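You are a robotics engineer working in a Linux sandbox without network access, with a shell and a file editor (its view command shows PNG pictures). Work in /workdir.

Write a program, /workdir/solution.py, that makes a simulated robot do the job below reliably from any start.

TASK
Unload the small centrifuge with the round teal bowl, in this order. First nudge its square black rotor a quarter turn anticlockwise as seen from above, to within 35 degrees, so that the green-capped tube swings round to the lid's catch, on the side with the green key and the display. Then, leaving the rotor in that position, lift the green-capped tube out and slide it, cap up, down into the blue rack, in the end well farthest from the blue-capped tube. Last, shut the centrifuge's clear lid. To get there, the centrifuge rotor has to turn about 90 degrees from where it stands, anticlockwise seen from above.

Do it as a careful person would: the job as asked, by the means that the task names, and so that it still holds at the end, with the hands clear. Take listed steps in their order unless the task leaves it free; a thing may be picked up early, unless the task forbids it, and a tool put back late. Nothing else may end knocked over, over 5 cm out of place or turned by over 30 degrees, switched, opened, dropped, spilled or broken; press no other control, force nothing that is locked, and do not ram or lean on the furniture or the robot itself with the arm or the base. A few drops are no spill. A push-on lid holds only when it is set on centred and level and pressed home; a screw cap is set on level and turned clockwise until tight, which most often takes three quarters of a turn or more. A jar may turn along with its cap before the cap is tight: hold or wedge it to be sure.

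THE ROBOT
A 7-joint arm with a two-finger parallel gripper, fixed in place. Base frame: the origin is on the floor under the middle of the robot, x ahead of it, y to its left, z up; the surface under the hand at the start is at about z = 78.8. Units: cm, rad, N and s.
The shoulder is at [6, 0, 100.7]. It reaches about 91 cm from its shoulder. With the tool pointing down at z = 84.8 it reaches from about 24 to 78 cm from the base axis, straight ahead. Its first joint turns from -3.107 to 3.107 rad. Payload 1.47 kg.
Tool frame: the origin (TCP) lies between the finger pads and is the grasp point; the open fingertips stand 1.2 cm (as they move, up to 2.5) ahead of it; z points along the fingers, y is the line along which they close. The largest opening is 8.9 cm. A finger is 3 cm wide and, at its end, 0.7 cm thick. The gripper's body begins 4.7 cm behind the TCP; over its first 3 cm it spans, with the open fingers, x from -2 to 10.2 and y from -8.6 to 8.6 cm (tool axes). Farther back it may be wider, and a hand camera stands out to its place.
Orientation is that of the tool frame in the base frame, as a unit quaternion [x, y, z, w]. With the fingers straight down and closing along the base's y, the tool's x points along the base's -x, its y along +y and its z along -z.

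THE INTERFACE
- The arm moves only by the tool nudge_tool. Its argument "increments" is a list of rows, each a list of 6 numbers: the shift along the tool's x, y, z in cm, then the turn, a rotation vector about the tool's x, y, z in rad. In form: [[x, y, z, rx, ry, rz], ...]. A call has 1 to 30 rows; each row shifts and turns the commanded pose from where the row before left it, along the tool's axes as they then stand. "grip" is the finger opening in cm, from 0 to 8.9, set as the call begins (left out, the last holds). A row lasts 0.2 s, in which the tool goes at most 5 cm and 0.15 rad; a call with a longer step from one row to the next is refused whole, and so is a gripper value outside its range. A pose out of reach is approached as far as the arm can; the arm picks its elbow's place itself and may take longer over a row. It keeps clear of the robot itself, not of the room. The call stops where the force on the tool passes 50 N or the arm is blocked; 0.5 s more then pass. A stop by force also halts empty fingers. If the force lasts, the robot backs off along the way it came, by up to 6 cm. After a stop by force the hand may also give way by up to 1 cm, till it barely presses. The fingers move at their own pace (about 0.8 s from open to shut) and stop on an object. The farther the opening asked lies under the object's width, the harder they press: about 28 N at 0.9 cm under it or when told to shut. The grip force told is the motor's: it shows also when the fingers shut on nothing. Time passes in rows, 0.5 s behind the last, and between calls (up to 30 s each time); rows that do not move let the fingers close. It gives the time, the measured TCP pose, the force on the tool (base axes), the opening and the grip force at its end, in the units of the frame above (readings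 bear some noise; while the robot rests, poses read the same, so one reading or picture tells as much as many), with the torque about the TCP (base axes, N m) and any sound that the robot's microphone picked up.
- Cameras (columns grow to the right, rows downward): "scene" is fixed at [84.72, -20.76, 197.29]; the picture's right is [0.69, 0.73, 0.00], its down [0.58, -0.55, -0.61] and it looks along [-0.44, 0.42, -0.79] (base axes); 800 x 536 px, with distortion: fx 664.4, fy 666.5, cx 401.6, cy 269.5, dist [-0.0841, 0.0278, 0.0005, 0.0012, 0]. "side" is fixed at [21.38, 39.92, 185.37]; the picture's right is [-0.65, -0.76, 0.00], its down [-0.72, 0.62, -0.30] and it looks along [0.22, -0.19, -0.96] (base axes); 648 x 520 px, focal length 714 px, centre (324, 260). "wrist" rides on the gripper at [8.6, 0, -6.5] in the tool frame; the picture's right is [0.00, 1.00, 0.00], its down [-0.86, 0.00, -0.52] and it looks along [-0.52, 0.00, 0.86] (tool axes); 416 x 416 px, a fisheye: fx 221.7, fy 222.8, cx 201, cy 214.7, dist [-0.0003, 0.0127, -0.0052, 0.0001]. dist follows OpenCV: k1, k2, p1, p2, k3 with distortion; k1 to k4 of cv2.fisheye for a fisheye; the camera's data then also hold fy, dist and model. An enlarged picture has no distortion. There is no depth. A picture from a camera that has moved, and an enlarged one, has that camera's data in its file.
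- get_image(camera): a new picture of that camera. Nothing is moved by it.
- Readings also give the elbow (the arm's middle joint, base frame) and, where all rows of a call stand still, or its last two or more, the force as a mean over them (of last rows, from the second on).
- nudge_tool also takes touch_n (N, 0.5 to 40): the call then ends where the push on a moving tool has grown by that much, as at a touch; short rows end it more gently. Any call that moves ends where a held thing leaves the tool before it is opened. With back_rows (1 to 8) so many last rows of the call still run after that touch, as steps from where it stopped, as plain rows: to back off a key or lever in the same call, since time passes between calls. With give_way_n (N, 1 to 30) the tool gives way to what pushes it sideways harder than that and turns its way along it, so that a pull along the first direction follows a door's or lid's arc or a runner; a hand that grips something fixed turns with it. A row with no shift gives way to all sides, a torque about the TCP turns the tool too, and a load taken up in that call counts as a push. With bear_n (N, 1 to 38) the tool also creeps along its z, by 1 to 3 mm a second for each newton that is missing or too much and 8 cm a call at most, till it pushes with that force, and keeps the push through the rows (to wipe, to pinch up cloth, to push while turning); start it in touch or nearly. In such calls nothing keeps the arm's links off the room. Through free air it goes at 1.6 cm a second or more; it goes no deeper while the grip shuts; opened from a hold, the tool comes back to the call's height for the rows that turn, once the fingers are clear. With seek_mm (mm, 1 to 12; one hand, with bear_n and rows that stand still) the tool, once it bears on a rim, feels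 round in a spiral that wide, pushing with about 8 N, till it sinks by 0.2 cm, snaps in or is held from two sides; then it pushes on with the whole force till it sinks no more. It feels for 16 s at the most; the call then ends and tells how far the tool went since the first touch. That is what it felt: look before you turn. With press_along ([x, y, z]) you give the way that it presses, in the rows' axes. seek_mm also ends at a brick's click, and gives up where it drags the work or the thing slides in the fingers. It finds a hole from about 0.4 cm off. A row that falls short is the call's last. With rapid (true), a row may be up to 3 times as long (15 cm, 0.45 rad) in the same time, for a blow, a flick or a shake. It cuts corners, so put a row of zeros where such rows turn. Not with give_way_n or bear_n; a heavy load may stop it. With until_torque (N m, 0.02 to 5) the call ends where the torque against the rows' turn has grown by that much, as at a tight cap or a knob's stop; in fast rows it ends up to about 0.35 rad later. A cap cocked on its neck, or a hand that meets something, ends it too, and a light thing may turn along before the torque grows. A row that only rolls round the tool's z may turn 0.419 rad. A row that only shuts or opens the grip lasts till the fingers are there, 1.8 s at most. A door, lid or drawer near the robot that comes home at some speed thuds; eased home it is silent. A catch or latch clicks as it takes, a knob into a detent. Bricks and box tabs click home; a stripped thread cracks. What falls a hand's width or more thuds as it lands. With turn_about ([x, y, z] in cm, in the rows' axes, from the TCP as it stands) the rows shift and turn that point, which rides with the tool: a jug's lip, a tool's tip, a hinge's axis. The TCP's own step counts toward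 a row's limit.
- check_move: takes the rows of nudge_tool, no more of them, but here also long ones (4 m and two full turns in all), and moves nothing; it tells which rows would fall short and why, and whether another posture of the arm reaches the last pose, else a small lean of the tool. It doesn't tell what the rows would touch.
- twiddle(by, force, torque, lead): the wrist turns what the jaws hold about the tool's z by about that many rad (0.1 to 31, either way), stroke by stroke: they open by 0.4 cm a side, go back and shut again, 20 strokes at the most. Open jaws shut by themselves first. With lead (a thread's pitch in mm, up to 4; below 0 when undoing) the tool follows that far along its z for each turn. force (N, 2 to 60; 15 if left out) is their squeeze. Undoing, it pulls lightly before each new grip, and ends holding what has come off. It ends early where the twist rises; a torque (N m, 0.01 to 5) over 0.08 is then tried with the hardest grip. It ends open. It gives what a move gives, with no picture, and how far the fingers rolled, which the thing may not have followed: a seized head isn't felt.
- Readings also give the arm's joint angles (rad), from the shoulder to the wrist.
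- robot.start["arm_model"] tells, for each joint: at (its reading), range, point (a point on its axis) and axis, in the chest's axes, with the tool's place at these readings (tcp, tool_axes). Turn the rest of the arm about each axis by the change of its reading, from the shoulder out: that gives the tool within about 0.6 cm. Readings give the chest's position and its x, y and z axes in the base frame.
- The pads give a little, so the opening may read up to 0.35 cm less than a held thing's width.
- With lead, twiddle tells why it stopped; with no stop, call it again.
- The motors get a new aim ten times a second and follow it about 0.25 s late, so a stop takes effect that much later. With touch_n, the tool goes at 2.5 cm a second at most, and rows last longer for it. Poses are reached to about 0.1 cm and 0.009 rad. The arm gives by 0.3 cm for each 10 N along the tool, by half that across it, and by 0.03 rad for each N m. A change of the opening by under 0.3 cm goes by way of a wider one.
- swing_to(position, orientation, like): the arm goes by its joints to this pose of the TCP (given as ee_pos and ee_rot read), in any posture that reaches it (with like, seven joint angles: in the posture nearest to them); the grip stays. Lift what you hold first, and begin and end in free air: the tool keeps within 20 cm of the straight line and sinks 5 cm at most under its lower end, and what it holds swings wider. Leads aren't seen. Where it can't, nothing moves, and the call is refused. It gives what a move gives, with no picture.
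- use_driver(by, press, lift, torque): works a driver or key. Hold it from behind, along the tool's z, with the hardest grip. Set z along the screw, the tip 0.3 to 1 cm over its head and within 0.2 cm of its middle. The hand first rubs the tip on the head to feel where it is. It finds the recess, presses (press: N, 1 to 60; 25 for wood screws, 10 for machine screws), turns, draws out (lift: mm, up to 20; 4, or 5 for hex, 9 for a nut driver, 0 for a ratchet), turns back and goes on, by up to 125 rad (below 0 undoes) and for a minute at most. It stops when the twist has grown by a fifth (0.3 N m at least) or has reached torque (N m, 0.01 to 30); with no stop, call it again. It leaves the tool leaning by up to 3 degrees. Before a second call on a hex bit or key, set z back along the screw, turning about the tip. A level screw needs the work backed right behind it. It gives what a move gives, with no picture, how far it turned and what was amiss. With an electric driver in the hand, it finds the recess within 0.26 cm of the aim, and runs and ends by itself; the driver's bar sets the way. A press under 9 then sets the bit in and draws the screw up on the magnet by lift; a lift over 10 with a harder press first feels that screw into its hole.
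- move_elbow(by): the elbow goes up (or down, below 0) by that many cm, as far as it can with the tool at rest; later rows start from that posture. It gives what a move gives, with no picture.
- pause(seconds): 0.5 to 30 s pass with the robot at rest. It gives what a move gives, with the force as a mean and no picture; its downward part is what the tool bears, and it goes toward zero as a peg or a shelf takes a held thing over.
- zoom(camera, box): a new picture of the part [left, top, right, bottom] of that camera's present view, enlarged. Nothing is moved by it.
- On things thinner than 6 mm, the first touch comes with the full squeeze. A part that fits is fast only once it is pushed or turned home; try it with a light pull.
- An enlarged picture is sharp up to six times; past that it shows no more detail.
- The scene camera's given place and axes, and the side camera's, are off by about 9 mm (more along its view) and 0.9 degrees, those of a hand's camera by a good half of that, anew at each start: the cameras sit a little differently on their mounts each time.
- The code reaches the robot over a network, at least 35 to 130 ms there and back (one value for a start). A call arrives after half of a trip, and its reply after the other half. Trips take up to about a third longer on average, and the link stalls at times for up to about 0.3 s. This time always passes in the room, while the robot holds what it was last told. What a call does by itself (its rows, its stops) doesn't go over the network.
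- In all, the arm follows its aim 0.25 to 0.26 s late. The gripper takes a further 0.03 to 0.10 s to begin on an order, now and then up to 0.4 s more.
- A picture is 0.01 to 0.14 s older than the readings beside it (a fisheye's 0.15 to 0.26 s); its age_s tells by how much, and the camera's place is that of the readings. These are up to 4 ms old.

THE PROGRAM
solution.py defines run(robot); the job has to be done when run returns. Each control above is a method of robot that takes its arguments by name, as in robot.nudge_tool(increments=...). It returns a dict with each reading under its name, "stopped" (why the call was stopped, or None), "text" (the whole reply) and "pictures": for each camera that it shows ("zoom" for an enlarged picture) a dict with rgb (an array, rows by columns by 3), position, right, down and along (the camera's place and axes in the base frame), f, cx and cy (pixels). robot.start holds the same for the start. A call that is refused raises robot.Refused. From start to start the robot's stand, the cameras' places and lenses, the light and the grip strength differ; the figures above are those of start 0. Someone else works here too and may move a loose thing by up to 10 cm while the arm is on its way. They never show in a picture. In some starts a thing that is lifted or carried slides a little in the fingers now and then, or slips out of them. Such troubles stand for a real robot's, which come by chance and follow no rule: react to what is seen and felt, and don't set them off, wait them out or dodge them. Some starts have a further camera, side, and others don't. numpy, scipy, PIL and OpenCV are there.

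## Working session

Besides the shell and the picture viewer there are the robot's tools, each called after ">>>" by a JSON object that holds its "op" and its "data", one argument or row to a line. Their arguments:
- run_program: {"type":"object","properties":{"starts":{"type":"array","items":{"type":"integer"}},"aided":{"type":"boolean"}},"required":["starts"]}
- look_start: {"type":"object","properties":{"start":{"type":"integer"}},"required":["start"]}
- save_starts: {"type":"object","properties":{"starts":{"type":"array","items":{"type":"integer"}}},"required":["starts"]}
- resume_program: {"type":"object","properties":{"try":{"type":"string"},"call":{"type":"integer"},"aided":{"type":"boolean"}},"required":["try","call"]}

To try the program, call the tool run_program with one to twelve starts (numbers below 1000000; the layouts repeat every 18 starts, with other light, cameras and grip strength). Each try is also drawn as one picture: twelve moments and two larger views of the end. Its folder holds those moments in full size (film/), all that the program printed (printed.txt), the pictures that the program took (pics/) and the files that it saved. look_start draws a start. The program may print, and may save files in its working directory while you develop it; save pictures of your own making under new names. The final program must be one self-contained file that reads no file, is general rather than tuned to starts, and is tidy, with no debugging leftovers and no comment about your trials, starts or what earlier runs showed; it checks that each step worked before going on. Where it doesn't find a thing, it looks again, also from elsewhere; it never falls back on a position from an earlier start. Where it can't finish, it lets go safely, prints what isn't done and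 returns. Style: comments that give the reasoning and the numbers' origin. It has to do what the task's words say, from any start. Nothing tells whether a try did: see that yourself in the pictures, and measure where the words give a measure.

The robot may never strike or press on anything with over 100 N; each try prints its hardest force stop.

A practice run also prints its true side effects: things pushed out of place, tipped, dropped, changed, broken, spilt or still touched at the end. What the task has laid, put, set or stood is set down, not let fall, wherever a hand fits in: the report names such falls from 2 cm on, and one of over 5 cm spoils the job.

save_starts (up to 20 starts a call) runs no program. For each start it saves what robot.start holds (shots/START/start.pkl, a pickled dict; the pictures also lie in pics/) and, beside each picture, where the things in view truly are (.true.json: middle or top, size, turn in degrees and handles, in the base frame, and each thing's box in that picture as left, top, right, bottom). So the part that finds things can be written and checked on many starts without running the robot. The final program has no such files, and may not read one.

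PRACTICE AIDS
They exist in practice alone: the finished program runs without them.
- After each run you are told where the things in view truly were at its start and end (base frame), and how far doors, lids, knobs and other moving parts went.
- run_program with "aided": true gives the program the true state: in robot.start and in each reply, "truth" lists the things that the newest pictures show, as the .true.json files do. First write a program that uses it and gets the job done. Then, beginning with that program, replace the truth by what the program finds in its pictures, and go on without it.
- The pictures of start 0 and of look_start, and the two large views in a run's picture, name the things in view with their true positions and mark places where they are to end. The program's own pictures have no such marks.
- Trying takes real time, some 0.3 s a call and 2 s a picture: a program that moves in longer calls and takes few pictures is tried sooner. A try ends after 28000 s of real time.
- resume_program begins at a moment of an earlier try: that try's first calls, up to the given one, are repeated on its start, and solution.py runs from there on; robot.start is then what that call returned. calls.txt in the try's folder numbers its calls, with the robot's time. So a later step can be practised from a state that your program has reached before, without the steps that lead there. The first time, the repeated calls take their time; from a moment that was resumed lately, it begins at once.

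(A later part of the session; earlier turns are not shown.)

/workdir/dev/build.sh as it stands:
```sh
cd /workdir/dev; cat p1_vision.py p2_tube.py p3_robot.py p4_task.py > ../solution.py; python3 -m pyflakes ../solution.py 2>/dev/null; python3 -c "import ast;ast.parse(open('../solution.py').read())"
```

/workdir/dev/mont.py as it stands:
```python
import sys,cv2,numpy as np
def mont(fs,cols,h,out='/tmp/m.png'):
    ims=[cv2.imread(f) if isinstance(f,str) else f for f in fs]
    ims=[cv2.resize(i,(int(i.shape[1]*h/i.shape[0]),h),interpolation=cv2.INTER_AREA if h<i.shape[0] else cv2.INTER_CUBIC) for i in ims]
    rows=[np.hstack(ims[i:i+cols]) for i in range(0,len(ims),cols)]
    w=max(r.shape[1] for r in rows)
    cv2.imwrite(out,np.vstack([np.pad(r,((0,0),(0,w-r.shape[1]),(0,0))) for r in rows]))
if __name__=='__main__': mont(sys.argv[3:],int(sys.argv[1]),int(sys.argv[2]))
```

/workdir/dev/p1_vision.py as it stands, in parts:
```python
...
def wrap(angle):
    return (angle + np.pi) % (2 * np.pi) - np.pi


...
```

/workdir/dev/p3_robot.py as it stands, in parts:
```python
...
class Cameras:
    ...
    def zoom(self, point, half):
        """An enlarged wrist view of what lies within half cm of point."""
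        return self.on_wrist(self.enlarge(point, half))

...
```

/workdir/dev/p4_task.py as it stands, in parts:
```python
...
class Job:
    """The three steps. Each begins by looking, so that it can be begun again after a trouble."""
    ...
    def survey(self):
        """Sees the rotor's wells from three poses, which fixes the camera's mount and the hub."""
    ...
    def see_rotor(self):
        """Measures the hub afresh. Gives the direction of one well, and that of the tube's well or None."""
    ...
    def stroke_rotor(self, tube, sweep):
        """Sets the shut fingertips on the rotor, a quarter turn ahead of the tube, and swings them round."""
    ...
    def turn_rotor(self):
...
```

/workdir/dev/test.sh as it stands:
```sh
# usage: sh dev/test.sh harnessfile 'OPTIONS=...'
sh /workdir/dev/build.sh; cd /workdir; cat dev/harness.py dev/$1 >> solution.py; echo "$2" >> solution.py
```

```bash
cd /workdir && cat dev/p1_vision.py
```

```text
"""Unload the mini centrifuge: turn the rotor, move the green-capped tube to the rack, shut the lid.

The fixed cameras tell roughly where things are. Everything that is touched is then measured
with the wrist camera, whose mounting error is fitted from the same measurements.
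Units are cm, rad and N; places are in the base frame unless a comment says otherwise.
"""
from collections import namedtuple
from itertools import cycle

import cv2
import numpy as np
from scipy.optimize import least_squares
from scipy.spatial.transform import Rotation

deg = np.radians
UP = np.array([0.0, 0.0, 1.0])

# From the robot's description.
BENCH = 78.8
SHOULDER = np.array([6.0, 0.0, 100.7])
CAMERA_OUT = 8.6        # the wrist camera's distance from the tool's axis
TIP = 2.5               # nearly shut fingers end this far ahead of the TCP

# From the arm's model: where the wrist joint is on the tool, and how far it gets from the shoulder.
WRIST_BACK, WRIST_ASIDE = 24.7, 7.6
WRIST_REACH = 64.0      # 1 cm short of the stretched arm

# Sizes of the things, measured in enlarged pictures and by touch.
ROTOR_TOP = 8.85        # over the bench
ROTOR_WELL_ORBIT = 2.97
ROTOR_WELL_R = 0.88
RIM_OVER_ROTOR = 3.1
RIM_INNER_R, RIM_OUTER_R = 6.2, 6.7
KEY_ORBIT, KEY_UNDER_RIM = 9.7, 7.0
KEY_TURN = deg(22)      # from the catch to the green key, anticlockwise
CAP_OVER_ROTOR = 2.22   # the top of a seated tube's cap
HINGE_BACK, HINGE_OVER_ROTOR = 7.3, 4.15
TAB_REACH = 14.5        # from the hinge to the middle of the lid's tab
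RACK_TOP = 3.2          # over the bench
RACK_PITCH = 2.6
RACK_WELL_R = 0.85
RACK_WELL_DEPTH = 2.8
CAP_R, CAP_LENGTH = 0.95, 1.2
FOOT_R = 0.75
TUBE_LENGTH = 5.8       # from the top of the cap to the foot

# Hue bands (degrees) after white balance: the bowl shows 195, the rack 213, the caps 226 and 135.
TEAL, RACK_BLUE, CAP_BLUE, GREEN = (184, 204), (205, 220), (220, 240), (105, 162)


class Trouble(Exception):
    """A step didn't work and can't be mended where it was noticed."""


# ---------------------------------------------------------------- geometry

def polar(radius, angle, z=0.0):
    return np.array([radius * np.cos(angle), radius * np.sin(angle), z])


def bearing(vector):
    return np.arctan2(vector[1], vector[0])


def wrap(angle):
    return (angle + np.pi) % (2 * np.pi) - np.pi


def unit(vector):
    return vector / np.linalg.norm(vector, axis=-1, keepdims=True)


def level_distance(a, b):
    return np.linalg.norm((a - b)[:2])


def at_height(point, z):
    return np.array([point[0], point[1], z])


def turn(rotation_vector):
    return Rotation.from_rotvec(rotation_vector).as_matrix()


def meeting_point(lines):
    """The point nearest to several lines of sight, each an origin and a unit direction."""
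    across = [np.eye(3) - np.outer(ray, ray) for _, ray in lines]
    return np.linalg.solve(sum(across), sum(a @ origin for a, (origin, _) in zip(across, lines)))


def pointing_down(heading):
    """Tool axes with the fingers down and the camera's side (the tool's x) towards heading."""
    x = polar(1, heading)
    return np.column_stack([x, np.cross(-UP, x), -UP])


def within_reach(position, rotation):
    """The position, drawn in towards the shoulder at the same height if the arm needs that."""
    for _ in range(40):
        x, y, z = rotation.T @ (position - SHOULDER)
        if np.hypot(np.hypot(x, y) - WRIST_ASIDE, z - WRIST_BACK) < WRIST_REACH:
            break
        position = position - polar(0.5, bearing(position - SHOULDER))
    return position


# ---------------------------------------------------------------- pictures

def white_gain(rgb):
    """The colour cast of a whole picture: the room is mostly grey, so its median tint."""
    pixels = rgb.reshape(-1, 3)[::7].astype(np.float32)
    pixels = pixels[(pixels.mean(1) > 50) & (pixels.max(1) < 245)]
    if len(pixels) < 100:
        return np.ones(3, np.float32)
    return np.median(pixels / pixels.mean(1, keepdims=True), axis=0)


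def hsv(rgb):
    flat = cv2.cvtColor(np.float32(rgb).reshape(-1, 1, 3), cv2.COLOR_RGB2HSV)
    return np.moveaxis(flat.reshape(rgb.shape), -1, 0)


def painted(rgb, band, least_saturation=0.27):
    hue, saturation, value = hsv(rgb)
    return (hue > band[0]) & (hue < band[1]) & (saturation > least_saturation) & (value > 0.07)


def brightness(rgb):
    """Logarithmic, so that a black well in the dark rotor stands out as much as one in the rack."""
    return np.log(rgb.mean(-1) + 0.05)


def blobs(mask, least=1):
    """The pixel lists (column, row) of a mask's connected parts, largest first."""
    count, labels, stats, _ = cv2.connectedComponentsWithStats(mask.astype(np.uint8))
    order = sorted(range(1, count), key=lambda i: -stats[i, cv2.CC_STAT_AREA])
    return [np.argwhere(labels == i)[:, ::-1].astype(np.float32)
            for i in order if stats[i, cv2.CC_STAT_AREA] >= least]


class View:
    """A white-balanced picture with its lens and the pose of its camera."""

    def __init__(self, picture, gain, origin=None, axes=None):
        self.rgb = np.float32(picture["rgb"] / gain / 255)
        self.origin = np.array(picture["position"], float) if origin is None else origin
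        self.axes = np.array([picture[k] for k in ("right", "down", "along")], float) if axes is None else axes
        self.focal = np.array([picture["f"], picture.get("fy", picture["f"])])
        self.middle = np.array([picture["cx"], picture["cy"]])
        self.fisheye = picture.get("model") == "fisheye"
        self.dist = np.array(picture.get("dist", np.zeros(5)), float)

    def project(self, points):
        x, y, z = np.moveaxis((points - self.origin) @ self.axes.T, -1, 0)
        if self.fisheye:
            off_axis = np.hypot(x, y) + 1e-9
            angle = np.arctan2(off_axis, z)
            scale = angle * np.polyval([*self.dist[::-1], 1], angle ** 2) / off_axis
            u, v = x * scale, y * scale
        else:
            k1, k2, p1, p2, k3 = self.dist
            u, v = x / np.maximum(z, 1e-3), y / np.maximum(z, 1e-3)
            r2 = u * u + v * v
            scale = np.polyval([k3, k2, k1, 1], r2)
            u, v = (u * scale + 2 * p1 * u * v + p2 * (r2 + 2 * u * u),
                    v * scale + 2 * p2 * u * v + p1 * (r2 + 2 * v * v))
        return np.stack([u, v], -1) * self.focal + self.middle

    def rays(self, pixels):
        flat = ((np.asarray(pixels, float) - self.middle) / self.focal).reshape(-1, 1, 2)
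        undistort = cv2.fisheye.undistortPoints if self.fisheye else cv2.undistortPoints
        flat = undistort(flat, np.eye(3), self.dist).reshape(-1, 2)
        rays = unit(np.column_stack([flat, np.ones(len(flat))]) @ self.axes)
        return rays.reshape(*np.shape(pixels)[:-1], 3)

    def on_level(self, pixels, z):
        rays = self.rays(pixels)
        return self.origin + rays * (z - self.origin[2]) / np.minimum(rays[..., 2:], -1e-3)

    def pixels_per_cm(self, point):
        return self.focal[0] / np.linalg.norm(point - self.origin)

    def sample(self, points):
        """The colours at a grid of points; black outside the picture."""
        pixels = np.float32(np.clip(self.project(points), -1e4, 1e4))
        return cv2.remap(self.rgb, pixels[..., 0], pixels[..., 1], cv2.INTER_LINEAR)

    def patch(self, centre, half, scale, plane=np.eye(3)):
        """Resamples a square of the plane through centre (level, unless axes are given)."""
        steps = np.arange(-round(half * scale), round(half * scale) + 1) / scale
        points = centre + steps[None, :, None] * plane[:, 0] + steps[:, None, None] * plane[:, 1]
        return self.sample(points), points


def find_circles(view, guess, radius, reach, least, feature=brightness, plane=np.eye(3)):
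    """Finds the circles within reach of guess across which feature rises outwards.

    Gives (score, centre) pairs, best first. The score is about the share of the outline that
    shows such an edge: gradients are capped, so a numeral or a glint counts no more than a faint edge.
    """
    scale = min(view.pixels_per_cm(guess) * 1.3, 30.0)
    size = int(np.ceil(radius * scale)) + 3
    rgb, points = view.patch(guess, reach + (size + 1) / scale, scale, plane)
    gy, gx = np.gradient(cv2.GaussianBlur(np.float32(feature(rgb)), (0, 0), 1.0))
    cap = np.hypot(np.hypot(gx, gy), 0.06)
    y, x = np.mgrid[-size:size + 1, -size:size + 1].astype(np.float32)
    r = np.hypot(x, y) + 1e-6
    ring = np.exp(-0.5 * (r - radius * scale) ** 2)
    ring /= ring.sum()
    score = sum(cv2.matchTemplate(np.float32(g / cap), np.float32(ring * d / r), cv2.TM_CCORR)
                for g, d in ((gx, x), (gy, y)))
    peaks = (score > least) & (score >= cv2.dilate(score, np.ones((size, size), np.uint8)))
    circles = []
    for row, column in np.argwhere(peaks[1:-1, 1:-1]) + 1:
        centre = points[row + size, column + size].copy()
        # A parabola through each pair of neighbours places the peak between the pixels.
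        for axis, (a, b, c) in enumerate((score[row, column - 1:column + 2], score[row - 1:row + 2, column])):
            centre += plane[:, axis] * (c - a) / max(4 * b - 2 * a - 2 * c, 1e-9) / scale
        circles.append((float(score[row, column]), centre))
    return sorted(circles, key=lambda circle: -circle[0])


# ---------------------------------------------------------------- finding things

def spot(view, band, z, area, near=None):
    """The middles of patches of one colour that are within the arm's reach and of about this area.

    The outline's area is taken square to the line of sight: for compact things it then changes
    by less than a factor of two with the direction they are seen from.
    """
    mask = cv2.morphologyEx(painted(view.rgb, band).astype(np.uint8), cv2.MORPH_CLOSE, np.ones((3, 3)))
    found = []
    for pixels in blobs(mask, 30):
        hull = cv2.convexHull(pixels)
        moments = cv2.moments(hull)
        if moments["m00"] < 1:
            continue
        middle = view.on_level(np.array([moments["m10"], moments["m01"]]) / moments["m00"], z)
        ratio = moments["m00"] / view.pixels_per_cm(middle) ** 2 / area
        if 0.45 < ratio < 2.0 and 25 < level_distance(middle, SHOULDER) < 75:
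            found.append((abs(np.log(ratio)) + (0 if near is None else level_distance(middle, near) / 20), middle))
    return [middle for _, middle in sorted(found, key=lambda item: item[0])]


def spot_bowl(view, near=None):
    return spot(view, TEAL, BENCH + 9, 165, near)


def spot_rack(view, near=None):
    return spot(view, RACK_BLUE, BENCH + 2, 58, near)


def spot_cap(view, near=None):
    return spot(view, GREEN, BENCH + 7, 3.3, near)


def find_rim(view, guess, reach):
    """The centre of the bowl's rim, whose top is lighter than all that shows inside it.

    Several heights are tried, because the camera's own height may be off by a centimetre.
    """
    circles = [circle for lift in np.arange(-1.5, 1.6, 0.5)
               for circle in find_circles(view, guess + lift * UP, RIM_INNER_R, reach, 0.3)]
    ring = np.array([[polar((RIM_INNER_R + RIM_OUTER_R) / 2, a) for a in deg(np.arange(0, 360, 5))]])
    for _, centre in sorted(circles, key=lambda circle: -circle[0]):
        if painted(view.sample(centre + ring), TEAL, 0.15).mean() > 0.5:
            return centre
    return None


def find_rotor_wells(view, hub):
    """The rotor's empty wells: their centres, and their places in the rotor's own frame."""
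    centres = [centre for _, centre in find_circles(view, hub, ROTOR_WELL_R, ROTOR_WELL_ORBIT + 1, 0.7)
               if abs(level_distance(centre, hub) - ROTOR_WELL_ORBIT) < 1][:4]
    quarters = [round((bearing(centre - hub) - bearing(centres[0] - hub)) / (np.pi / 2)) for centre in centres]
    return np.array(centres), np.array([polar(ROTOR_WELL_ORBIT, k * np.pi / 2) for k in quarters])


def small_patches(view, guess, reach, band=GREEN):
    """The patches of one colour and of a cap's or key's size (1.2 to 8 square cm) near guess, largest first.

    Each is a list of points at guess's height.
    """
    scale = 12
    rgb, points = view.patch(guess, reach + 1.5, scale)
    patches = [points[0, 0] + np.pad(pixels, ((0, 0), (0, 1))) / scale
               for pixels in blobs(painted(rgb, band, 0.35), 1.2 * scale ** 2) if len(pixels) < 8 * scale ** 2]
    return [patch for patch in patches if level_distance(patch.mean(0), guess) < reach]


def find_front(view, rim):
    """The direction of the catch, or None. It is taken from the green key, which no lid covers."""
    for patch in small_patches(view, rim - KEY_UNDER_RIM * UP, KEY_ORBIT + 1):
        if level_distance(patch.mean(0), rim) > KEY_ORBIT - 1:
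            return bearing(patch.mean(0) - rim) - KEY_TURN
    return None


def find_cap(view, guess, reach, band=GREEN):
    """The middle of the cap near guess, at guess's height, or None."""
    patches = small_patches(view, guess, reach, band)
    return patches[0].mean(0) if patches else None


def lying_heading(view, patch):
    """From a cap's patch, seen from straight above: the direction to the foot, or None if the tube stands.

    A lying cap shows shorter than it is wide. The body is on the side that shows glints and print.
    """
    _, sides, angle = cv2.minAreaRect(np.float32(patch[:, :2]))
    if min(sides) > CAP_R + CAP_LENGTH / 2:
        return None

    def streaks(heading):
        along, across = np.mgrid[1:TUBE_LENGTH - 1:0.1, -FOOT_R:FOOT_R:0.1][..., None]
        strip = view.sample(patch.mean(0) + along * polar(1, heading) + across * polar(1, heading + np.pi / 2))
        return abs(np.diff(strip.min(-1))).mean()

    heading = deg(angle + (0 if sides[0] < sides[1] else 90))
    return max(heading, heading + np.pi, key=streaks)


def find_free_spot(view, near):
    """The plainest place on the bench within 13 cm of near: things show edges, the bare steel doesn't."""
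    scale = 3
    rgb, points = view.patch(near, 30, scale)
    edges = ((rgb - cv2.GaussianBlur(rgb, (0, 0), 1.5)) ** 2).sum(-1)
    # The hand needs about 12 cm of room, which is twice the blur's width.
    clutter = cv2.GaussianBlur(edges, (0, 0), 6 * scale)
    clutter[np.linalg.norm(points - near, axis=-1) > 13] = np.inf
    return points.reshape(-1, 3)[clutter.argmin()]


def outline_rack(view, guess):
    """From the rack's blue outline: its end well and the direction from there to the blue cap."""
    scale = 8
    rgb, points = view.patch(guess, 18, scale)
    mask = painted(rgb, (RACK_BLUE[0], CAP_BLUE[1]), 0.4).astype(np.uint8)
    for pixels in blobs(cv2.morphologyEx(mask, cv2.MORPH_CLOSE, np.ones((5, 5))), 25 * scale ** 2):
        middle, (width, height), angle = cv2.minAreaRect(pixels / scale)
        if not (9 < max(width, height) < 16 and 4 < min(width, height) < 8.5):
            continue
        middle = points[0, 0] + np.append(middle, 0)
        cap = find_cap(view, middle + 2.4 * UP, 6.5, CAP_BLUE)
        if cap is None:
            continue
        along = polar(1, deg(angle + (0 if width > height else 90)))
        along *= np.sign(along @ (cap - middle))
        return middle - 1.5 * RACK_PITCH * along, bearing(along)
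    return None


def find_rack_wells(view, end_well, direction):
    """The rack's empty wells: their centres, and their places along the row from the end well."""
    row = polar(1, direction)
    centres, places = [], []
    for _, centre in find_circles(view, end_well + RACK_PITCH * row, RACK_WELL_R, RACK_PITCH + 1.2, 0.75):
        k = round((centre - end_well) @ row / RACK_PITCH)
        if 0 <= k <= 2 and level_distance(centre, end_well + k * RACK_PITCH * row) < 1.1:
            centres.append(centre)
            places.append([k * RACK_PITCH, 0, 0])
    return np.array(centres), np.array(places)


def fit_pattern(centres, places):
    """Lays a pattern of wells on their measured centres: its origin, its turn and the worst misfit."""
    seen, known = (points[:, 0] + 1j * points[:, 1] for points in (centres, places))
    angle = np.angle(np.vdot(known - known.mean(), seen - seen.mean()))
    origins = seen - known * np.exp(1j * angle)
    origin = origins.mean()
    return np.array([origin.real, origin.imag, centres[0, 2]]), angle, abs(origins - origin).max()


class WristMount:
    """Where the wrist camera sits on the tool: as stated, plus an error that is fitted."""

    # A good half of the fixed cameras' 9 mm and 0.9 degrees.
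    SPREAD = np.array([0.5] * 3 + [deg(0.5)] * 3)

    def __init__(self, picture, position, rotation):
        stated = View(picture, 1.0)
        self.offset = rotation.T @ (stated.origin - position)
        self.axes = stated.axes @ rotation
        self.error = np.zeros(6)

    def pose(self, position, rotation, error=None):
        error = self.error if error is None else error
        return position + rotation @ (self.offset + error[:3]), self.axes @ turn(error[3:]) @ rotation.T

    def fit(self, sightings, hub, height_spread):
        """Finds the error with which all sightings show the rotor's wells round one hub.

        A sighting holds the tool's pose, the rays to the wells in the camera's axes and the
        wells' places. Gives the hub and the worst misfit.
        """
        def misfits(unknowns):
            out = []
            for position, rotation, rays, places in sightings:
                origin, axes = self.pose(position, rotation, unknowns[:6])
                rays = rays @ axes
                centres = origin + rays * (unknowns[8] - origin[2]) / rays[:, 2:]
                angle = fit_pattern(centres, places)[1]
                out.append((centres - unknowns[6:] - places @ turn(angle * UP).T)[:, :2].ravel())
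            return np.concatenate(out)

        def residuals(unknowns):
            # A well's centre is found to about 0.015 cm.
            return np.concatenate([misfits(unknowns) / 0.015, unknowns[:6] / self.SPREAD,
                                   [(unknowns[8] - hub[2]) / height_spread]])

        best = least_squares(residuals, np.concatenate([self.error, hub]), x_scale=[*self.SPREAD, 1, 1, 1]).x
        self.error = best[:6]
        return best[6:], abs(misfits(best)).max()
```

```bash
cd /workdir && cat dev/p2_tube.py
```

```text
# ---------------------------------------------------------------- the held tube

def greenness(rgb):
    return 2 * np.log((rgb[..., 1] + 0.05) / (rgb[..., ::2].mean(-1) + 0.05))


def lack_of_red(rgb):
    """The frosted foot stands out from the blue rack mostly in the red channel."""
    return -np.log(rgb[..., 0] + 0.1)


# Arcs of the cap that the wrist camera sees between the pads: how far under the cap's top, the
# radius, the angles from the camera's side, and a feature with the sign of its change outwards.
Arc = namedtuple("Arc", "depth radius angles feature sign")
CAP_ARCS = (Arc(0.0, 0.642, (-180, 170), brightness, -1),        # the raised ring on top, inside
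            Arc(0.0, 0.745, (-180, 170), brightness, 1),        # and outside
            Arc(0.05, 0.9, (135, 225), greenness, -1),         # the top's far edge
            Arc(1.215, 0.938, (-55, 55), greenness, -1))         # the lower edge

# A tube between the pads, in the tool frame: the middles of its cap's top and of its foot.
Hold = namedtuple("Hold", "top foot")


def cap_scores(view, poses, width):
    """How clearly the cap's arcs show for each pose (x, y, z of its top, lean about y)."""
    sin, cos = np.sin(poses[:, 3:]), np.cos(poses[:, 3:])
    total = 0
    for arc in CAP_ARCS:
        angles = deg(np.linspace(*arc.angles, 30))
        sides = []
        for radius in (arc.radius - width, arc.radius + width):
            x, y = radius * np.cos(angles), radius * np.sin(angles)
            points = np.stack([x * cos + arc.depth * sin, y + 0 * sin, arc.depth * cos - x * sin], -1)
            sides.append(arc.feature(view.sample(poses[:, None, :3] + points)))
        total = total + np.tanh(arc.sign * (sides[1] - sides[0]) / 0.4).mean(1)
    return total / len(CAP_ARCS)


def find_hold(view):
    """How the tube lies in the fingers, from its cap, or None. The view is in the tool frame."""
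    depths = np.arange(-1.5, 4.5, 0.05)
    strip = painted(view.sample(np.array([[[0, y, z] for y in (-0.3, 0, 0.3)] for z in depths])), GREEN, 0.22)
    if strip.all(1).sum() < 20:
        return None
    # The green stretch gives the line of sight to the cap's middle. For each lean, ever finer
    # grids run along that line and across it; the clearest result is refined in its lean too.
    middle = np.array([0, 0, np.median(depths[strip.all(1)])])
    sight = unit(middle - view.origin)
    moves = np.array([[*sight * 6, 0], [*np.cross(sight, [0, 1, 0]), 0], [0, 1, 0, 0], [0, 0, 0, 1]])

    def refine(poses, counts, steps):
        grid = np.stack(np.meshgrid(*[np.arange(-n, n + 1) for n in counts]), -1).reshape(-1, 4) @ moves
        for step in steps:
            tried = poses[:, None] + step * grid
            scores = cap_scores(view, tried.reshape(-1, 4), max(step, 0.03)).reshape(len(poses), -1)
            poses = tried[np.arange(len(poses)), scores.argmax(1)]
        return poses, scores.max(1)

    poses = np.array([[*(middle - CAP_LENGTH / 2 * turn([0, lean, 0])[:, 2]), lean] for lean in deg(np.arange(-39, 40, 3))])
    poses, _ = refine(poses, (3, 7, 1, 0), [0.05])
    poses, scores = refine(poses, (1, 1, 1, 0), [0.03, 0.03, 0.015, 0.015])
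    poses, scores = refine(poses[[scores.argmax()]], (2, 2, 1, 3), [0.015, 0.008, 0.008, 0.004])
    if scores[0] < 0.25:
        return None
    return Hold(poses[0, :3], poses[0, :3] + TUBE_LENGTH * turn([0, poses[0, 3], 0])[:, 2])


def refine_foot(view, hold):
    """Measures the foot itself. This needs the rack behind it: on the steel bench it hardly shows."""
    axis = unit(hold.foot - hold.top)
    plane = turn([0, np.arctan2(axis[0], axis[2]), 0])
    # Only the half of the foot's edge that faces the camera shows, so 0.5 is a full score.
    circles = find_circles(view, hold.foot - 0.05 * axis, FOOT_R, 0.6, 0.3, lack_of_red, plane)
    return Hold(hold.top, circles[0][1] + 0.05 * axis) if circles else hold
```

View /workdir/runs/026_start4/film.png

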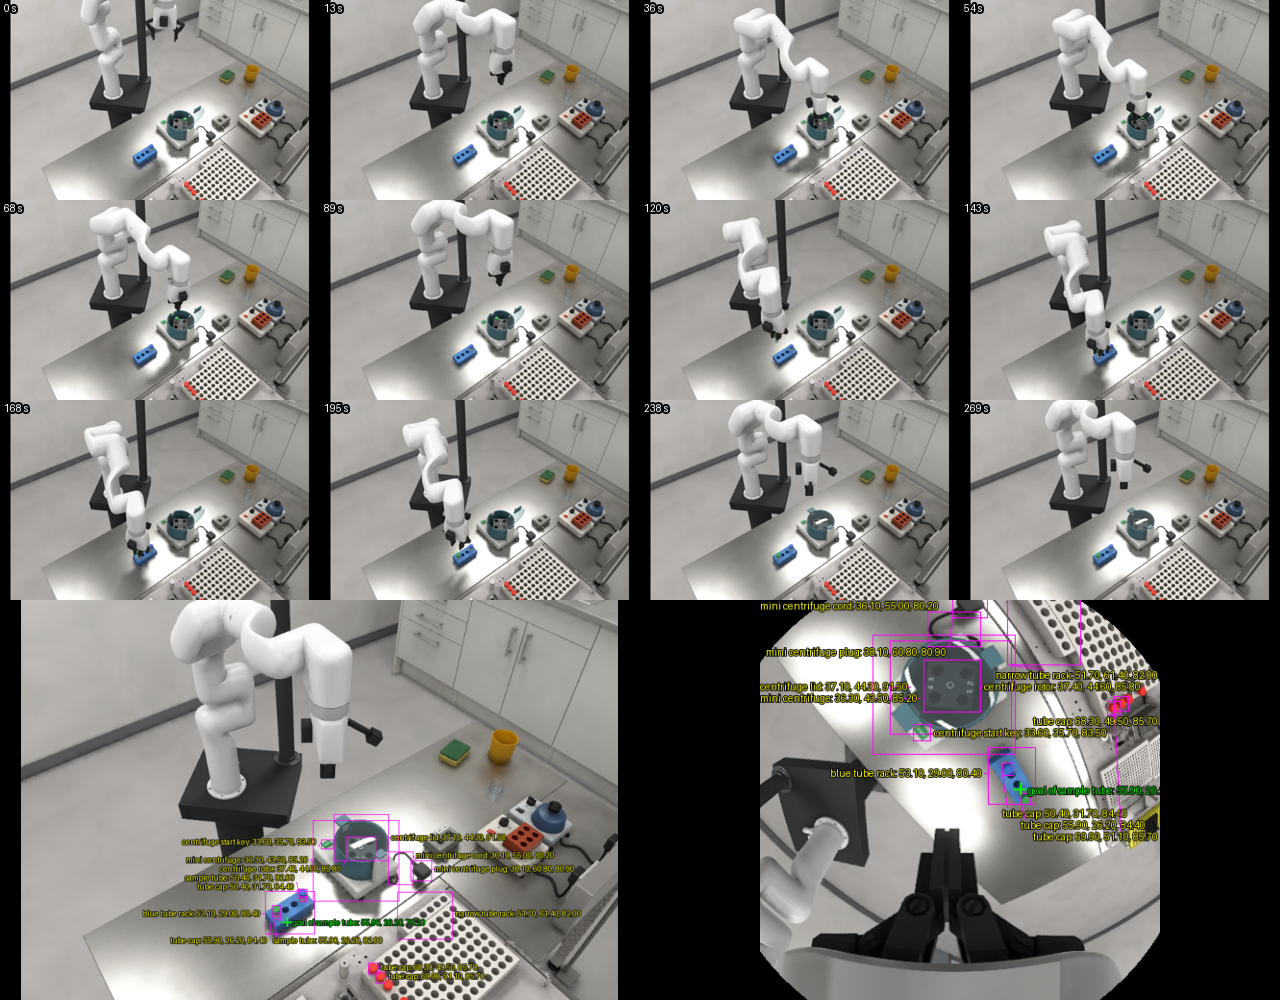

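```bash
cd /workdir && sed -n 118,172p runs/026_start4/calls.txt | tr '\n' ';'; cat dev/harness.py
```

```text
118 179.6 s nudge_tool;119 180.9 s nudge_tool;120 182.1 s nudge_tool;121 184.3 s nudge_tool;122 188.8 s nudge_tool;123 188.9 s zoom;124 190.6 s nudge_tool;125 192.8 s nudge_tool;126 194.1 s nudge_tool;127 194.2 s get_image;128 194.4 s zoom;129 194.5 s zoom;130 194.7 s get_image;131 197.0 s nudge_tool;132 198.2 s nudge_tool;133 200.8 s nudge_tool;134 202.0 s nudge_tool;135 202.2 s get_image;136 203.7 s nudge_tool;137 204.9 s nudge_tool;138 205.0 s get_image;139 205.5 s zoom;140 205.7 s zoom;141 205.8 s zoom;142 208.0 s nudge_tool;143 209.3 s nudge_tool;144 213.2 s nudge_tool;145 214.4 s nudge_tool;146 225.7 s nudge_tool;147 229.6 s nudge_tool;148 231.8 s nudge_tool;149 233.1 s nudge_tool;150 235.1 s nudge_tool;151 236.3 s nudge_tool;152 236.4 s zoom;153 237.7 s nudge_tool;154 237.8 s get_image;155 239.3 s nudge_tool;156 240.5 s nudge_tool;157 240.6 s get_image;158 242.3 s nudge_tool;159 243.6 s nudge_tool;160 243.7 s get_image;161 244.1 s zoom;162 244.2 s zoom;163 246.3 s nudge_tool;164 247.5 s nudge_tool;165 255.6 s nudge_tool;166 256.8 s nudge_tool;167 262.5 s nudge_tool;168 264.7 s nudge_tool;169 265.9 s nudge_tool;170 267.9 s nudge_tool;171 269.2 s nudge_tool;172 269.3 s zoom;

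# ======== TEST HARNESS (never part of the final program)
import pickle
class Dropper:
    """Lets the tube go after the TCP has travelled `at` cm with it."""
    def __init__(s,robot,at): s.r=robot; s.at=list(at); s.gone=0; s.gap=9; s.start=robot.start; s.Refused=robot.Refused
    def __getattr__(s,n): return getattr(s.r,n)
    def nudge_tool(s,increments,**kw):
        if s.at and 1.2<s.gap<2.4 and 'grip' not in kw:
            for i,row in enumerate(increments):
                s.gone+=np.linalg.norm(row[:3])
                if s.gone>s.at[0]:
                    s.at.pop(0); s.gone=0
                    s.r.nudge_tool(increments=increments[:i+1],**kw); s.r.nudge_tool(increments=[[0]*6],grip=2.5)
                    rep=s.r.nudge_tool(increments=[[0]*6],grip=0); rep['stopped']='the held thing left the tool'; s.gap=rep['finger_gap']
                    print('DROP at',rep['ee_pos']); return rep
        rep=s.r.nudge_tool(increments=increments,**kw); s.gap=rep['finger_gap']; return rep
def pick(robot,options): return options[KEYS.index(round(robot.start['ee_pos'][0]))%len(options)]
KEYS=[3,21,32,16,20,11,36,28,24,30,17,27,1,12,38]   # starts 0,1,2,3,4,5,7,8,9,10,11,14,15,16,17

def trace(cls,name,fmt):
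    f=getattr(cls,name)
    def g(self,*a,**k):
        r=f(self,*a,**k)
        with np.printoptions(precision=2,suppress=True):
            m=fmt(self,a,k,r)
            if m: print(' ',name,m)
        return r
    g.__name__=name; setattr(cls,name,g)
trace(Job,'find_stray',lambda s,a,k,r:f'{r[0]} {None if r[1] is None else round(np.degrees(r[1]))}')
trace(Job,'pinch',lambda s,a,k,r:f'{r}' if abs(r[0])>0.2 or abs(r[2]-1.13)>0.2 else '')
trace(Job,'see_hold',lambda s,a,k,r:f'{r.top} {r.foot} z={s.arm.position[2]:.2f}' if (abs(r.top[2]-0.55)>0.25 or abs(r.top[0])>0.35 or abs(r.foot[0])>0.6) and k else '')
trace(Arm,'feel_down',lambda s,a,k,r:f'caught {a[0]+0.6-s.position[2]:.2f}' if r and a[1]==2.5 and a[0]>84 else '')
trace(Arm,'feel_down',lambda s,a,k,r:f'depth {a[0]+3.3-s.position[2]:.2f}' if a[1]==6 and a[0]<88 else '')
```

```bash
cd /workdir && cat > dev/h_rot.py <<'EOF'
class Tr:
    def __init__(s,robot): s.r=robot; s.start=robot.start; s.Refused=robot.Refused; s.on=False
    def __getattr__(s,n): return getattr(s.r,n)
    def nudge_tool(s,increments,**kw):
        rep=s.r.nudge_tool(increments=increments,**kw)
        if s.on and (kw.get('bear_n') or kw.get('touch_n')==3 or rep['stopped']): print(len(increments),kw,rep['clock'],rep['ee_pos'],rep['ft_force'],rep['ft_torque'],rep['stopped'], rep['text'][:200] if VERB else '')
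        return rep
def run(robot):
    t=Tr(robot); job=Job(t)
    f=job.stroke_rotor
    def g(tube,sweep):
        t.on=True
        print('stroke',np.degrees([tube,sweep,job.front]).round(1),job.hub.round(2))
        f(tube,sweep); print('hub',job.hub.round(2)); t.on=False
    job.stroke_rotor=g
    job.turn_rotor()
EOF
sh dev/test.sh h_rot.py "VERB=True"
```

```text
(no output)
```

>>> {"op": "run_program", "data": {
  "starts": [4],
  "aided": true
}}

```text
start 4: the program ran to its end; ended at 51 s after 30 calls; force stops 0; side effects: none; picture: runs/027_start4/film.png
truly, at the start (base frame, cm): centrifuge rotor middle [37.5, 44.6, 85.8], turned to 45.0 degrees (shut 0.0, open 360.0); sample tube middle [35.4, 46.7, 86.9], turned -45.0 degrees; blue rack fourth well top [55.8, 26.2, 79.2], turned -45.0 degrees; centrifuge lid middle [43.2, 50.3, 99.6], turned to 98.8 degrees (shut 0.0, open 100.0); tube cap middle [35.4, 46.7, 89.3], turned -45.0 degrees; centrifuge start key middle [33.7, 35.7, 83.5], slid to -0.0 (shut 0.0, open 0.2)
truly, at the end (base frame, cm): centrifuge rotor middle [37.5, 44.6, 85.8], turned to 133.9 degrees (shut 0.0, open 360.0); sample tube middle [35.3, 42.5, 86.9], turned 44.0 degrees; blue rack fourth well top [55.8, 26.2, 79.2], turned -45.0 degrees; centrifuge lid middle [43.2, 50.3, 99.6], turned to 98.9 degrees (shut 0.0, open 100.0); tube cap middle [35.3, 42.5, 89.3], turned 44.0 degrees; mini centrifuge middle [36.3, 43.4, 85.2], turned -45.0 degrees; centrifuge start key middle [33.7, 35.7, 83.5], slid to -0.0 (shut 0.0, open 0.2); mini centrifuge cord middle [36.2, 55.0, 80.2]; tube cap middle [50.3, 31.7, 84.4], turned -45.0 degrees; mini centrifuge plug middle [38.1, 60.8, 80.9], turned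 -46.0 degrees; sample tube middle [50.3, 31.7, 82.0], turned -45.0 degrees; blue tube rack middle [53.0, 29.0, 80.4], turned -45.0 degrees; side clamp switch middle [27.6, 65.6, 82.4], turned to -0.0 degrees (shut 0.0, open 24.0); narrow tube rack middle [51.7, 61.4, 82.0], turned -45.0 degrees; tube clamp switch middle [24.6, 68.6, 82.4], turned to -0.0 degrees (shut 0.0, open 24.0); tube cap middle [68.3, 49.5, 85.7], turned -75.0 degrees
truly, parts that move: centrifuge rotor turns from 0 (shut) to 360 (open) degrees: 45 at the start, 45 to 134.6 on the way, 133.9 at the end; centrifuge lid turns from 0 (shut) to 100 (open) degrees: 98.8 at the start, 98.8 to 98.9 on the way, 98.9 at the end; centrifuge start key slides from 0 (shut) to 2 (open) mm: -0 at the start, -0 to -0 on the way, -0 at the end; side clamp switch turns from 0 (shut) to 24 (open) degrees: -0 at the start, -0 to -0 on the way, -0 at the end; tube clamp switch turns from 0 (shut) to 24 (open) degrees: -0 at the start, -0 to -0 on the way, -0 at the end
stroke [ 134.9   90.3 -134.8] [37.49 44.6  87.65]
30 {'touch_n': 3} 40.6 [35.31, 42.26, 90.16] [1.1, 0.1, 1.2] [-0.02, 0.0, 0.02] stopped in row 17: the force on the tool changed by as much as was asked; the commanded pose now lies on the row's line, as far along as the tool got clock: 40.6
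ee_pos: [35.31, 42.26, 90.16]
ee_rot: [0.526, 0.85, -0.001, 0.0]
ft_force: [1.1, 0.1, 1.2]
ft_torque: [-0.02, 0.0, 0.02]
finger_gap: 0.0
gripper_force: 22.1
joint angles: [1.018, 0.216, -0
21 {'bear_n': 4} 45.4 [39.66, 42.71, 90.13] [-1.1, 0.3, 5.4] [-0.01, 0.06, 0.0] None clock: 45.4
ee_pos: [39.66, 42.71, 90.13]
ee_rot: [-0.234, 0.972, 0.003, 0.0]
ft_force: [-1.1, 0.3, 5.4]
mean force: [-1.14, -0.06, 4.93]
ft_torque: [-0.01, 0.06, 0.0]
finger_gap: 0.0
gripper_force: 2
hub [37.49 44.6  87.66]
```

```bash
cd /workdir && cat > solution.py <<'EOF'
def run(robot):
    print(robot.start['text'])
    robot.zoom(camera='wrist', box=[120,200,300,380])
EOF
cat runs/027_start4/calls.txt | tr '\n' ';'
```

```text
1 0.1 s get_image;2 3.5 s nudge_tool;3 4.7 s nudge_tool;4 4.8 s get_image;5 6.4 s nudge_tool;6 7.6 s nudge_tool;7 7.7 s get_image;8 8.2 s zoom;9 8.3 s zoom;10 12.6 s nudge_tool;11 13.9 s nudge_tool;12 20.2 s nudge_tool;13 21.6 s nudge_tool;14 21.7 s zoom;15 25.9 s nudge_tool;16 27.2 s nudge_tool;17 29.4 s nudge_tool;18 30.6 s nudge_tool;19 30.8 s zoom;20 31.5 s zoom;21 32.8 s nudge_tool;22 34.0 s nudge_tool;23 36.6 s nudge_tool;24 40.6 s nudge_tool;25 45.4 s nudge_tool;26 46.8 s nudge_tool;27 48.1 s nudge_tool;28 49.5 s nudge_tool;29 50.7 s nudge_tool;30 50.9 s zoom;
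```

>>> {"op": "resume_program", "data": {
  "try": "026_start4",
  "call": 24,
  "aided": true
}}

```text
start 4: the program ran to its end; ended at 44 s after 1 calls; force stops 0; side effects: spinner rotor is still touched; picture: runs/028_start4/film.png
truly, at the start (base frame, cm): centrifuge rotor middle [37.5, 44.6, 85.8], turned to 45.0 degrees (shut 0.0, open 360.0); sample tube middle [35.4, 46.7, 86.9], turned -45.0 degrees; blue rack fourth well top [55.8, 26.2, 79.2], turned -45.0 degrees; centrifuge lid middle [43.2, 50.3, 99.6], turned to 98.8 degrees (shut 0.0, open 100.0); tube cap middle [35.4, 46.7, 89.3], turned -45.0 degrees; centrifuge start key middle [33.7, 35.7, 83.5], slid to -0.0 (shut 0.0, open 0.2)
truly, at the end (base frame, cm): centrifuge rotor middle [37.5, 44.6, 85.8], turned to 134.0 degrees (shut 0.0, open 360.0); sample tube middle [35.3, 42.5, 86.9], turned 44.0 degrees; blue rack fourth well top [55.8, 26.2, 79.2], turned -45.0 degrees; centrifuge lid middle [43.3, 50.3, 99.5], turned to 98.9 degrees (shut 0.0, open 100.0); tube cap middle [35.3, 42.5, 89.3], turned 44.0 degrees; mini centrifuge middle [36.3, 43.4, 85.2], turned -45.0 degrees; centrifuge start key middle [33.7, 35.7, 83.5], slid to -0.0 (shut 0.0, open 0.2); mini centrifuge cord middle [36.2, 55.0, 80.2]; tube cap middle [50.3, 31.7, 84.4], turned -45.0 degrees; sample tube middle [50.3, 31.7, 82.0], turned -45.0 degrees; mini centrifuge plug middle [38.1, 60.8, 80.9], turned -46.0 degrees; blue tube rack middle [53.0, 29.0, 80.4], turned -45.0 degrees; narrow tube rack middle [51.7, 61.4, 82.0], turned -45.0 degrees; side clamp switch middle [27.6, 65.6, 82.4], turned to -0.0 degrees (shut 0.0, open 24.0); tube cap middle [68.3, 49.5, 85.7],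 turned -75.0 degrees; sample tube middle [68.3, 49.5, 83.3], turned -75.0 degrees
truly, parts that move: centrifuge rotor turns from 0 (shut) to 360 (open) degrees: 45 at the start, 45 to 134 on the way, 134 at the end; centrifuge lid turns from 0 (shut) to 100 (open) degrees: 98.8 at the start, 98.8 to 98.9 on the way, 98.9 at the end; centrifuge start key slides from 0 (shut) to 2 (open) mm: -0 at the start, -0 to -0 on the way, -0 at the end; side clamp switch turns from 0 (shut) to 24 (open) degrees: -0 at the start, -0 to -0 on the way, -0 at the end; tube clamp switch turns from 0 (shut) to 24 (open) degrees: -0 at the start, -0 to -0 on the way, -0 at the end
clock: 44.0
ee_pos: [39.59, 42.6, 90.14]
ee_rot: [-0.229, 0.973, 0.001, 0.002]
ft_force: [-0.7, -0.3, 3.9]
mean force: [-0.97, 0.51, 4.21]
ft_torque: [0.01, 0.03, -0.04]
finger_gap: 0.0
gripper_force: 22.1
joint angles: [0.78, 0.302, 0.136, 1.854, -0.049, 0.984, -2.667]
elbow: [15.55, 9.86, 127.17]
joints allow a turn about the tool's z of: [5.934, -0.349]
chest position: [-0.01, -0.0, 100.71]
chest axes: [[1.0, 0.0, 0.0001], [0.0, 1.0, 0.0], [-0.0001, 0.0, 1.0]]
```

```bash
cd /workdir && ls runs/026_start4/pics | head -30; cd runs/026_start4; python3 ../../dev/mont.py 3 420 pics/019_zoom.png pics/028_zoom.png pics/039_zoom.png film/02_36s.png film/03_54s.png
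```

```text
000_scene.json
000_scene.png
000_side.json
000_side.png
000_wrist.json
000_wrist.png
001_scene.json
001_scene.png
004_wrist.json
004_wrist.png
008_wrist.json
008_wrist.png
009_zoom.json
009_zoom.png
010_zoom.json
010_zoom.png
016_zoom.json
016_zoom.png
022_zoom.json
022_zoom.png
023_zoom.json
023_zoom.png
036_zoom.json
036_zoom.png
050_zoom.json
050_zoom.png
051_scene.json
051_scene.png
060_wrist.json
060_wrist.png[ WARN:0@0.018] global loadsave.cpp:275 findDecoder imread_('pics/019_zoom.png'): can't open/read file: check file path/integrity
[ WARN:0@0.018] global loadsave.cpp:275 findDecoder imread_('pics/028_zoom.png'): can't open/read file: check file path/integrity
[ WARN:0@0.018] global loadsave.cpp:275 findDecoder imread_('pics/039_zoom.png'): can't open/read file: check file path/integrity
Traceback (most recent call last):
  File "/workdir/runs/026_start4/../../dev/mont.py", line 8, in <module>
    if __name__=='__main__': mont(sys.argv[3:],int(sys.argv[1]),int(sys.argv[2]))
                             ~~~~^^^^^^^^^^^^^^^^^^^^^^^^^^^^^^^^^^^^^^^^^^^^^^^^
  File "/workdir/runs/026_start4/../../dev/mont.py", line 4, in mont
    ims=[cv2.resize(i,(int(i.shape[1]*h/i.shape[0]),h),interpolation=cv2.INTER_AREA if h<i.shape[0] else cv2.INTER_CUBIC) for i in ims]
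                           ^^^^^^^
AttributeError: 'NoneType' object has no attribute 'shape'
```

```bash
cd /workdir/runs/026_start4; python3 ../../dev/mont.py 3 420 pics/023_zoom.png pics/036_zoom.png pics/050_zoom.png film/02_36s.png film/03_54s.png; cat pics/036_zoom.json
```

```text
{"position": [27.73, 38.43, 105.05], "right": [-0.4541, 0.891, 0.0032], "down": [0.7625, 0.3868, 0.5187], "along": [0.461, 0.238, -0.8549], "f": 386.1, "cx": 190.8, "cy": 169.2, "age_s": 0.18}
```

View /tmp/m.png

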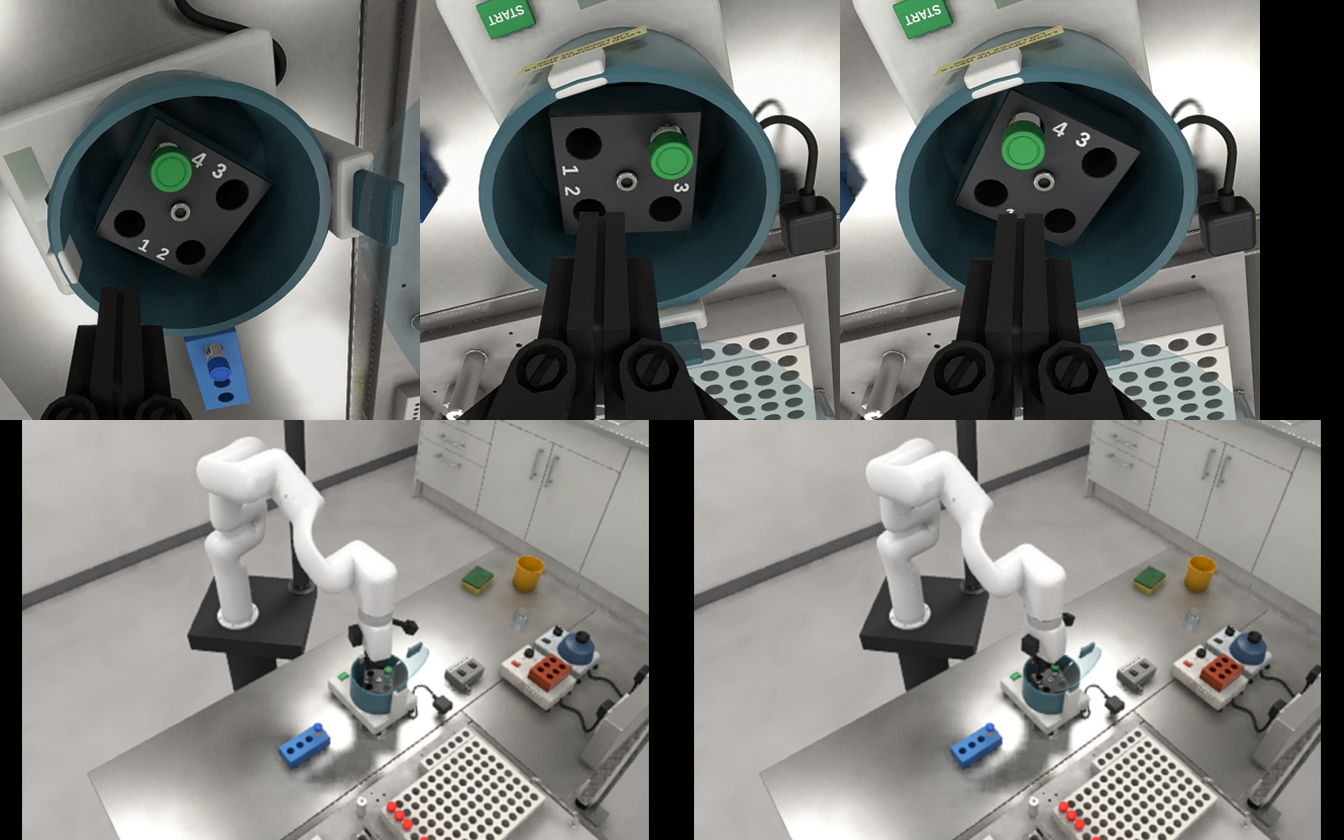

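```bash
cd /workdir && cat > dev/h_rot2.py <<'EOF'
class Tr:
    def __init__(s,robot): s.r=robot; s.start=robot.start; s.Refused=robot.Refused; s.last=None
    def __getattr__(s,n): return getattr(s.r,n)
    def nudge_tool(s,increments,**kw):
        if kw.get('bear_n') and TOUCH: kw['touch_n']=TOUCH
        rep=s.r.nudge_tool(increments=increments,**kw)
        if kw.get('touch_n')==3: print(f"  touch z {rep['ee_pos'][2]} f {rep['ft_force']}",end='')
        if kw.get('bear_n'): print(f" | {rep['clock']-s.last['clock']:.1f}s z {rep['ee_pos'][2]} f {rep['ft_force']} {(rep['stopped'] or '')[:60]}",end='')
        s.last=rep
        return rep
def run(robot):
    t=Tr(robot); job=Job(t)
    job.survey()
    for i in range(N):
        _,tube=job.see_rotor()
        print(f' -> {np.degrees(tube)%360:.0f}')
        goal=job.front-(np.pi/2 if i%2 else 0)
        job.stroke_rotor(tube,wrap(goal-tube))
EOF
sh dev/test.sh h_rot2.py "N=14;TOUCH=7"
```

```text
(no output)
```

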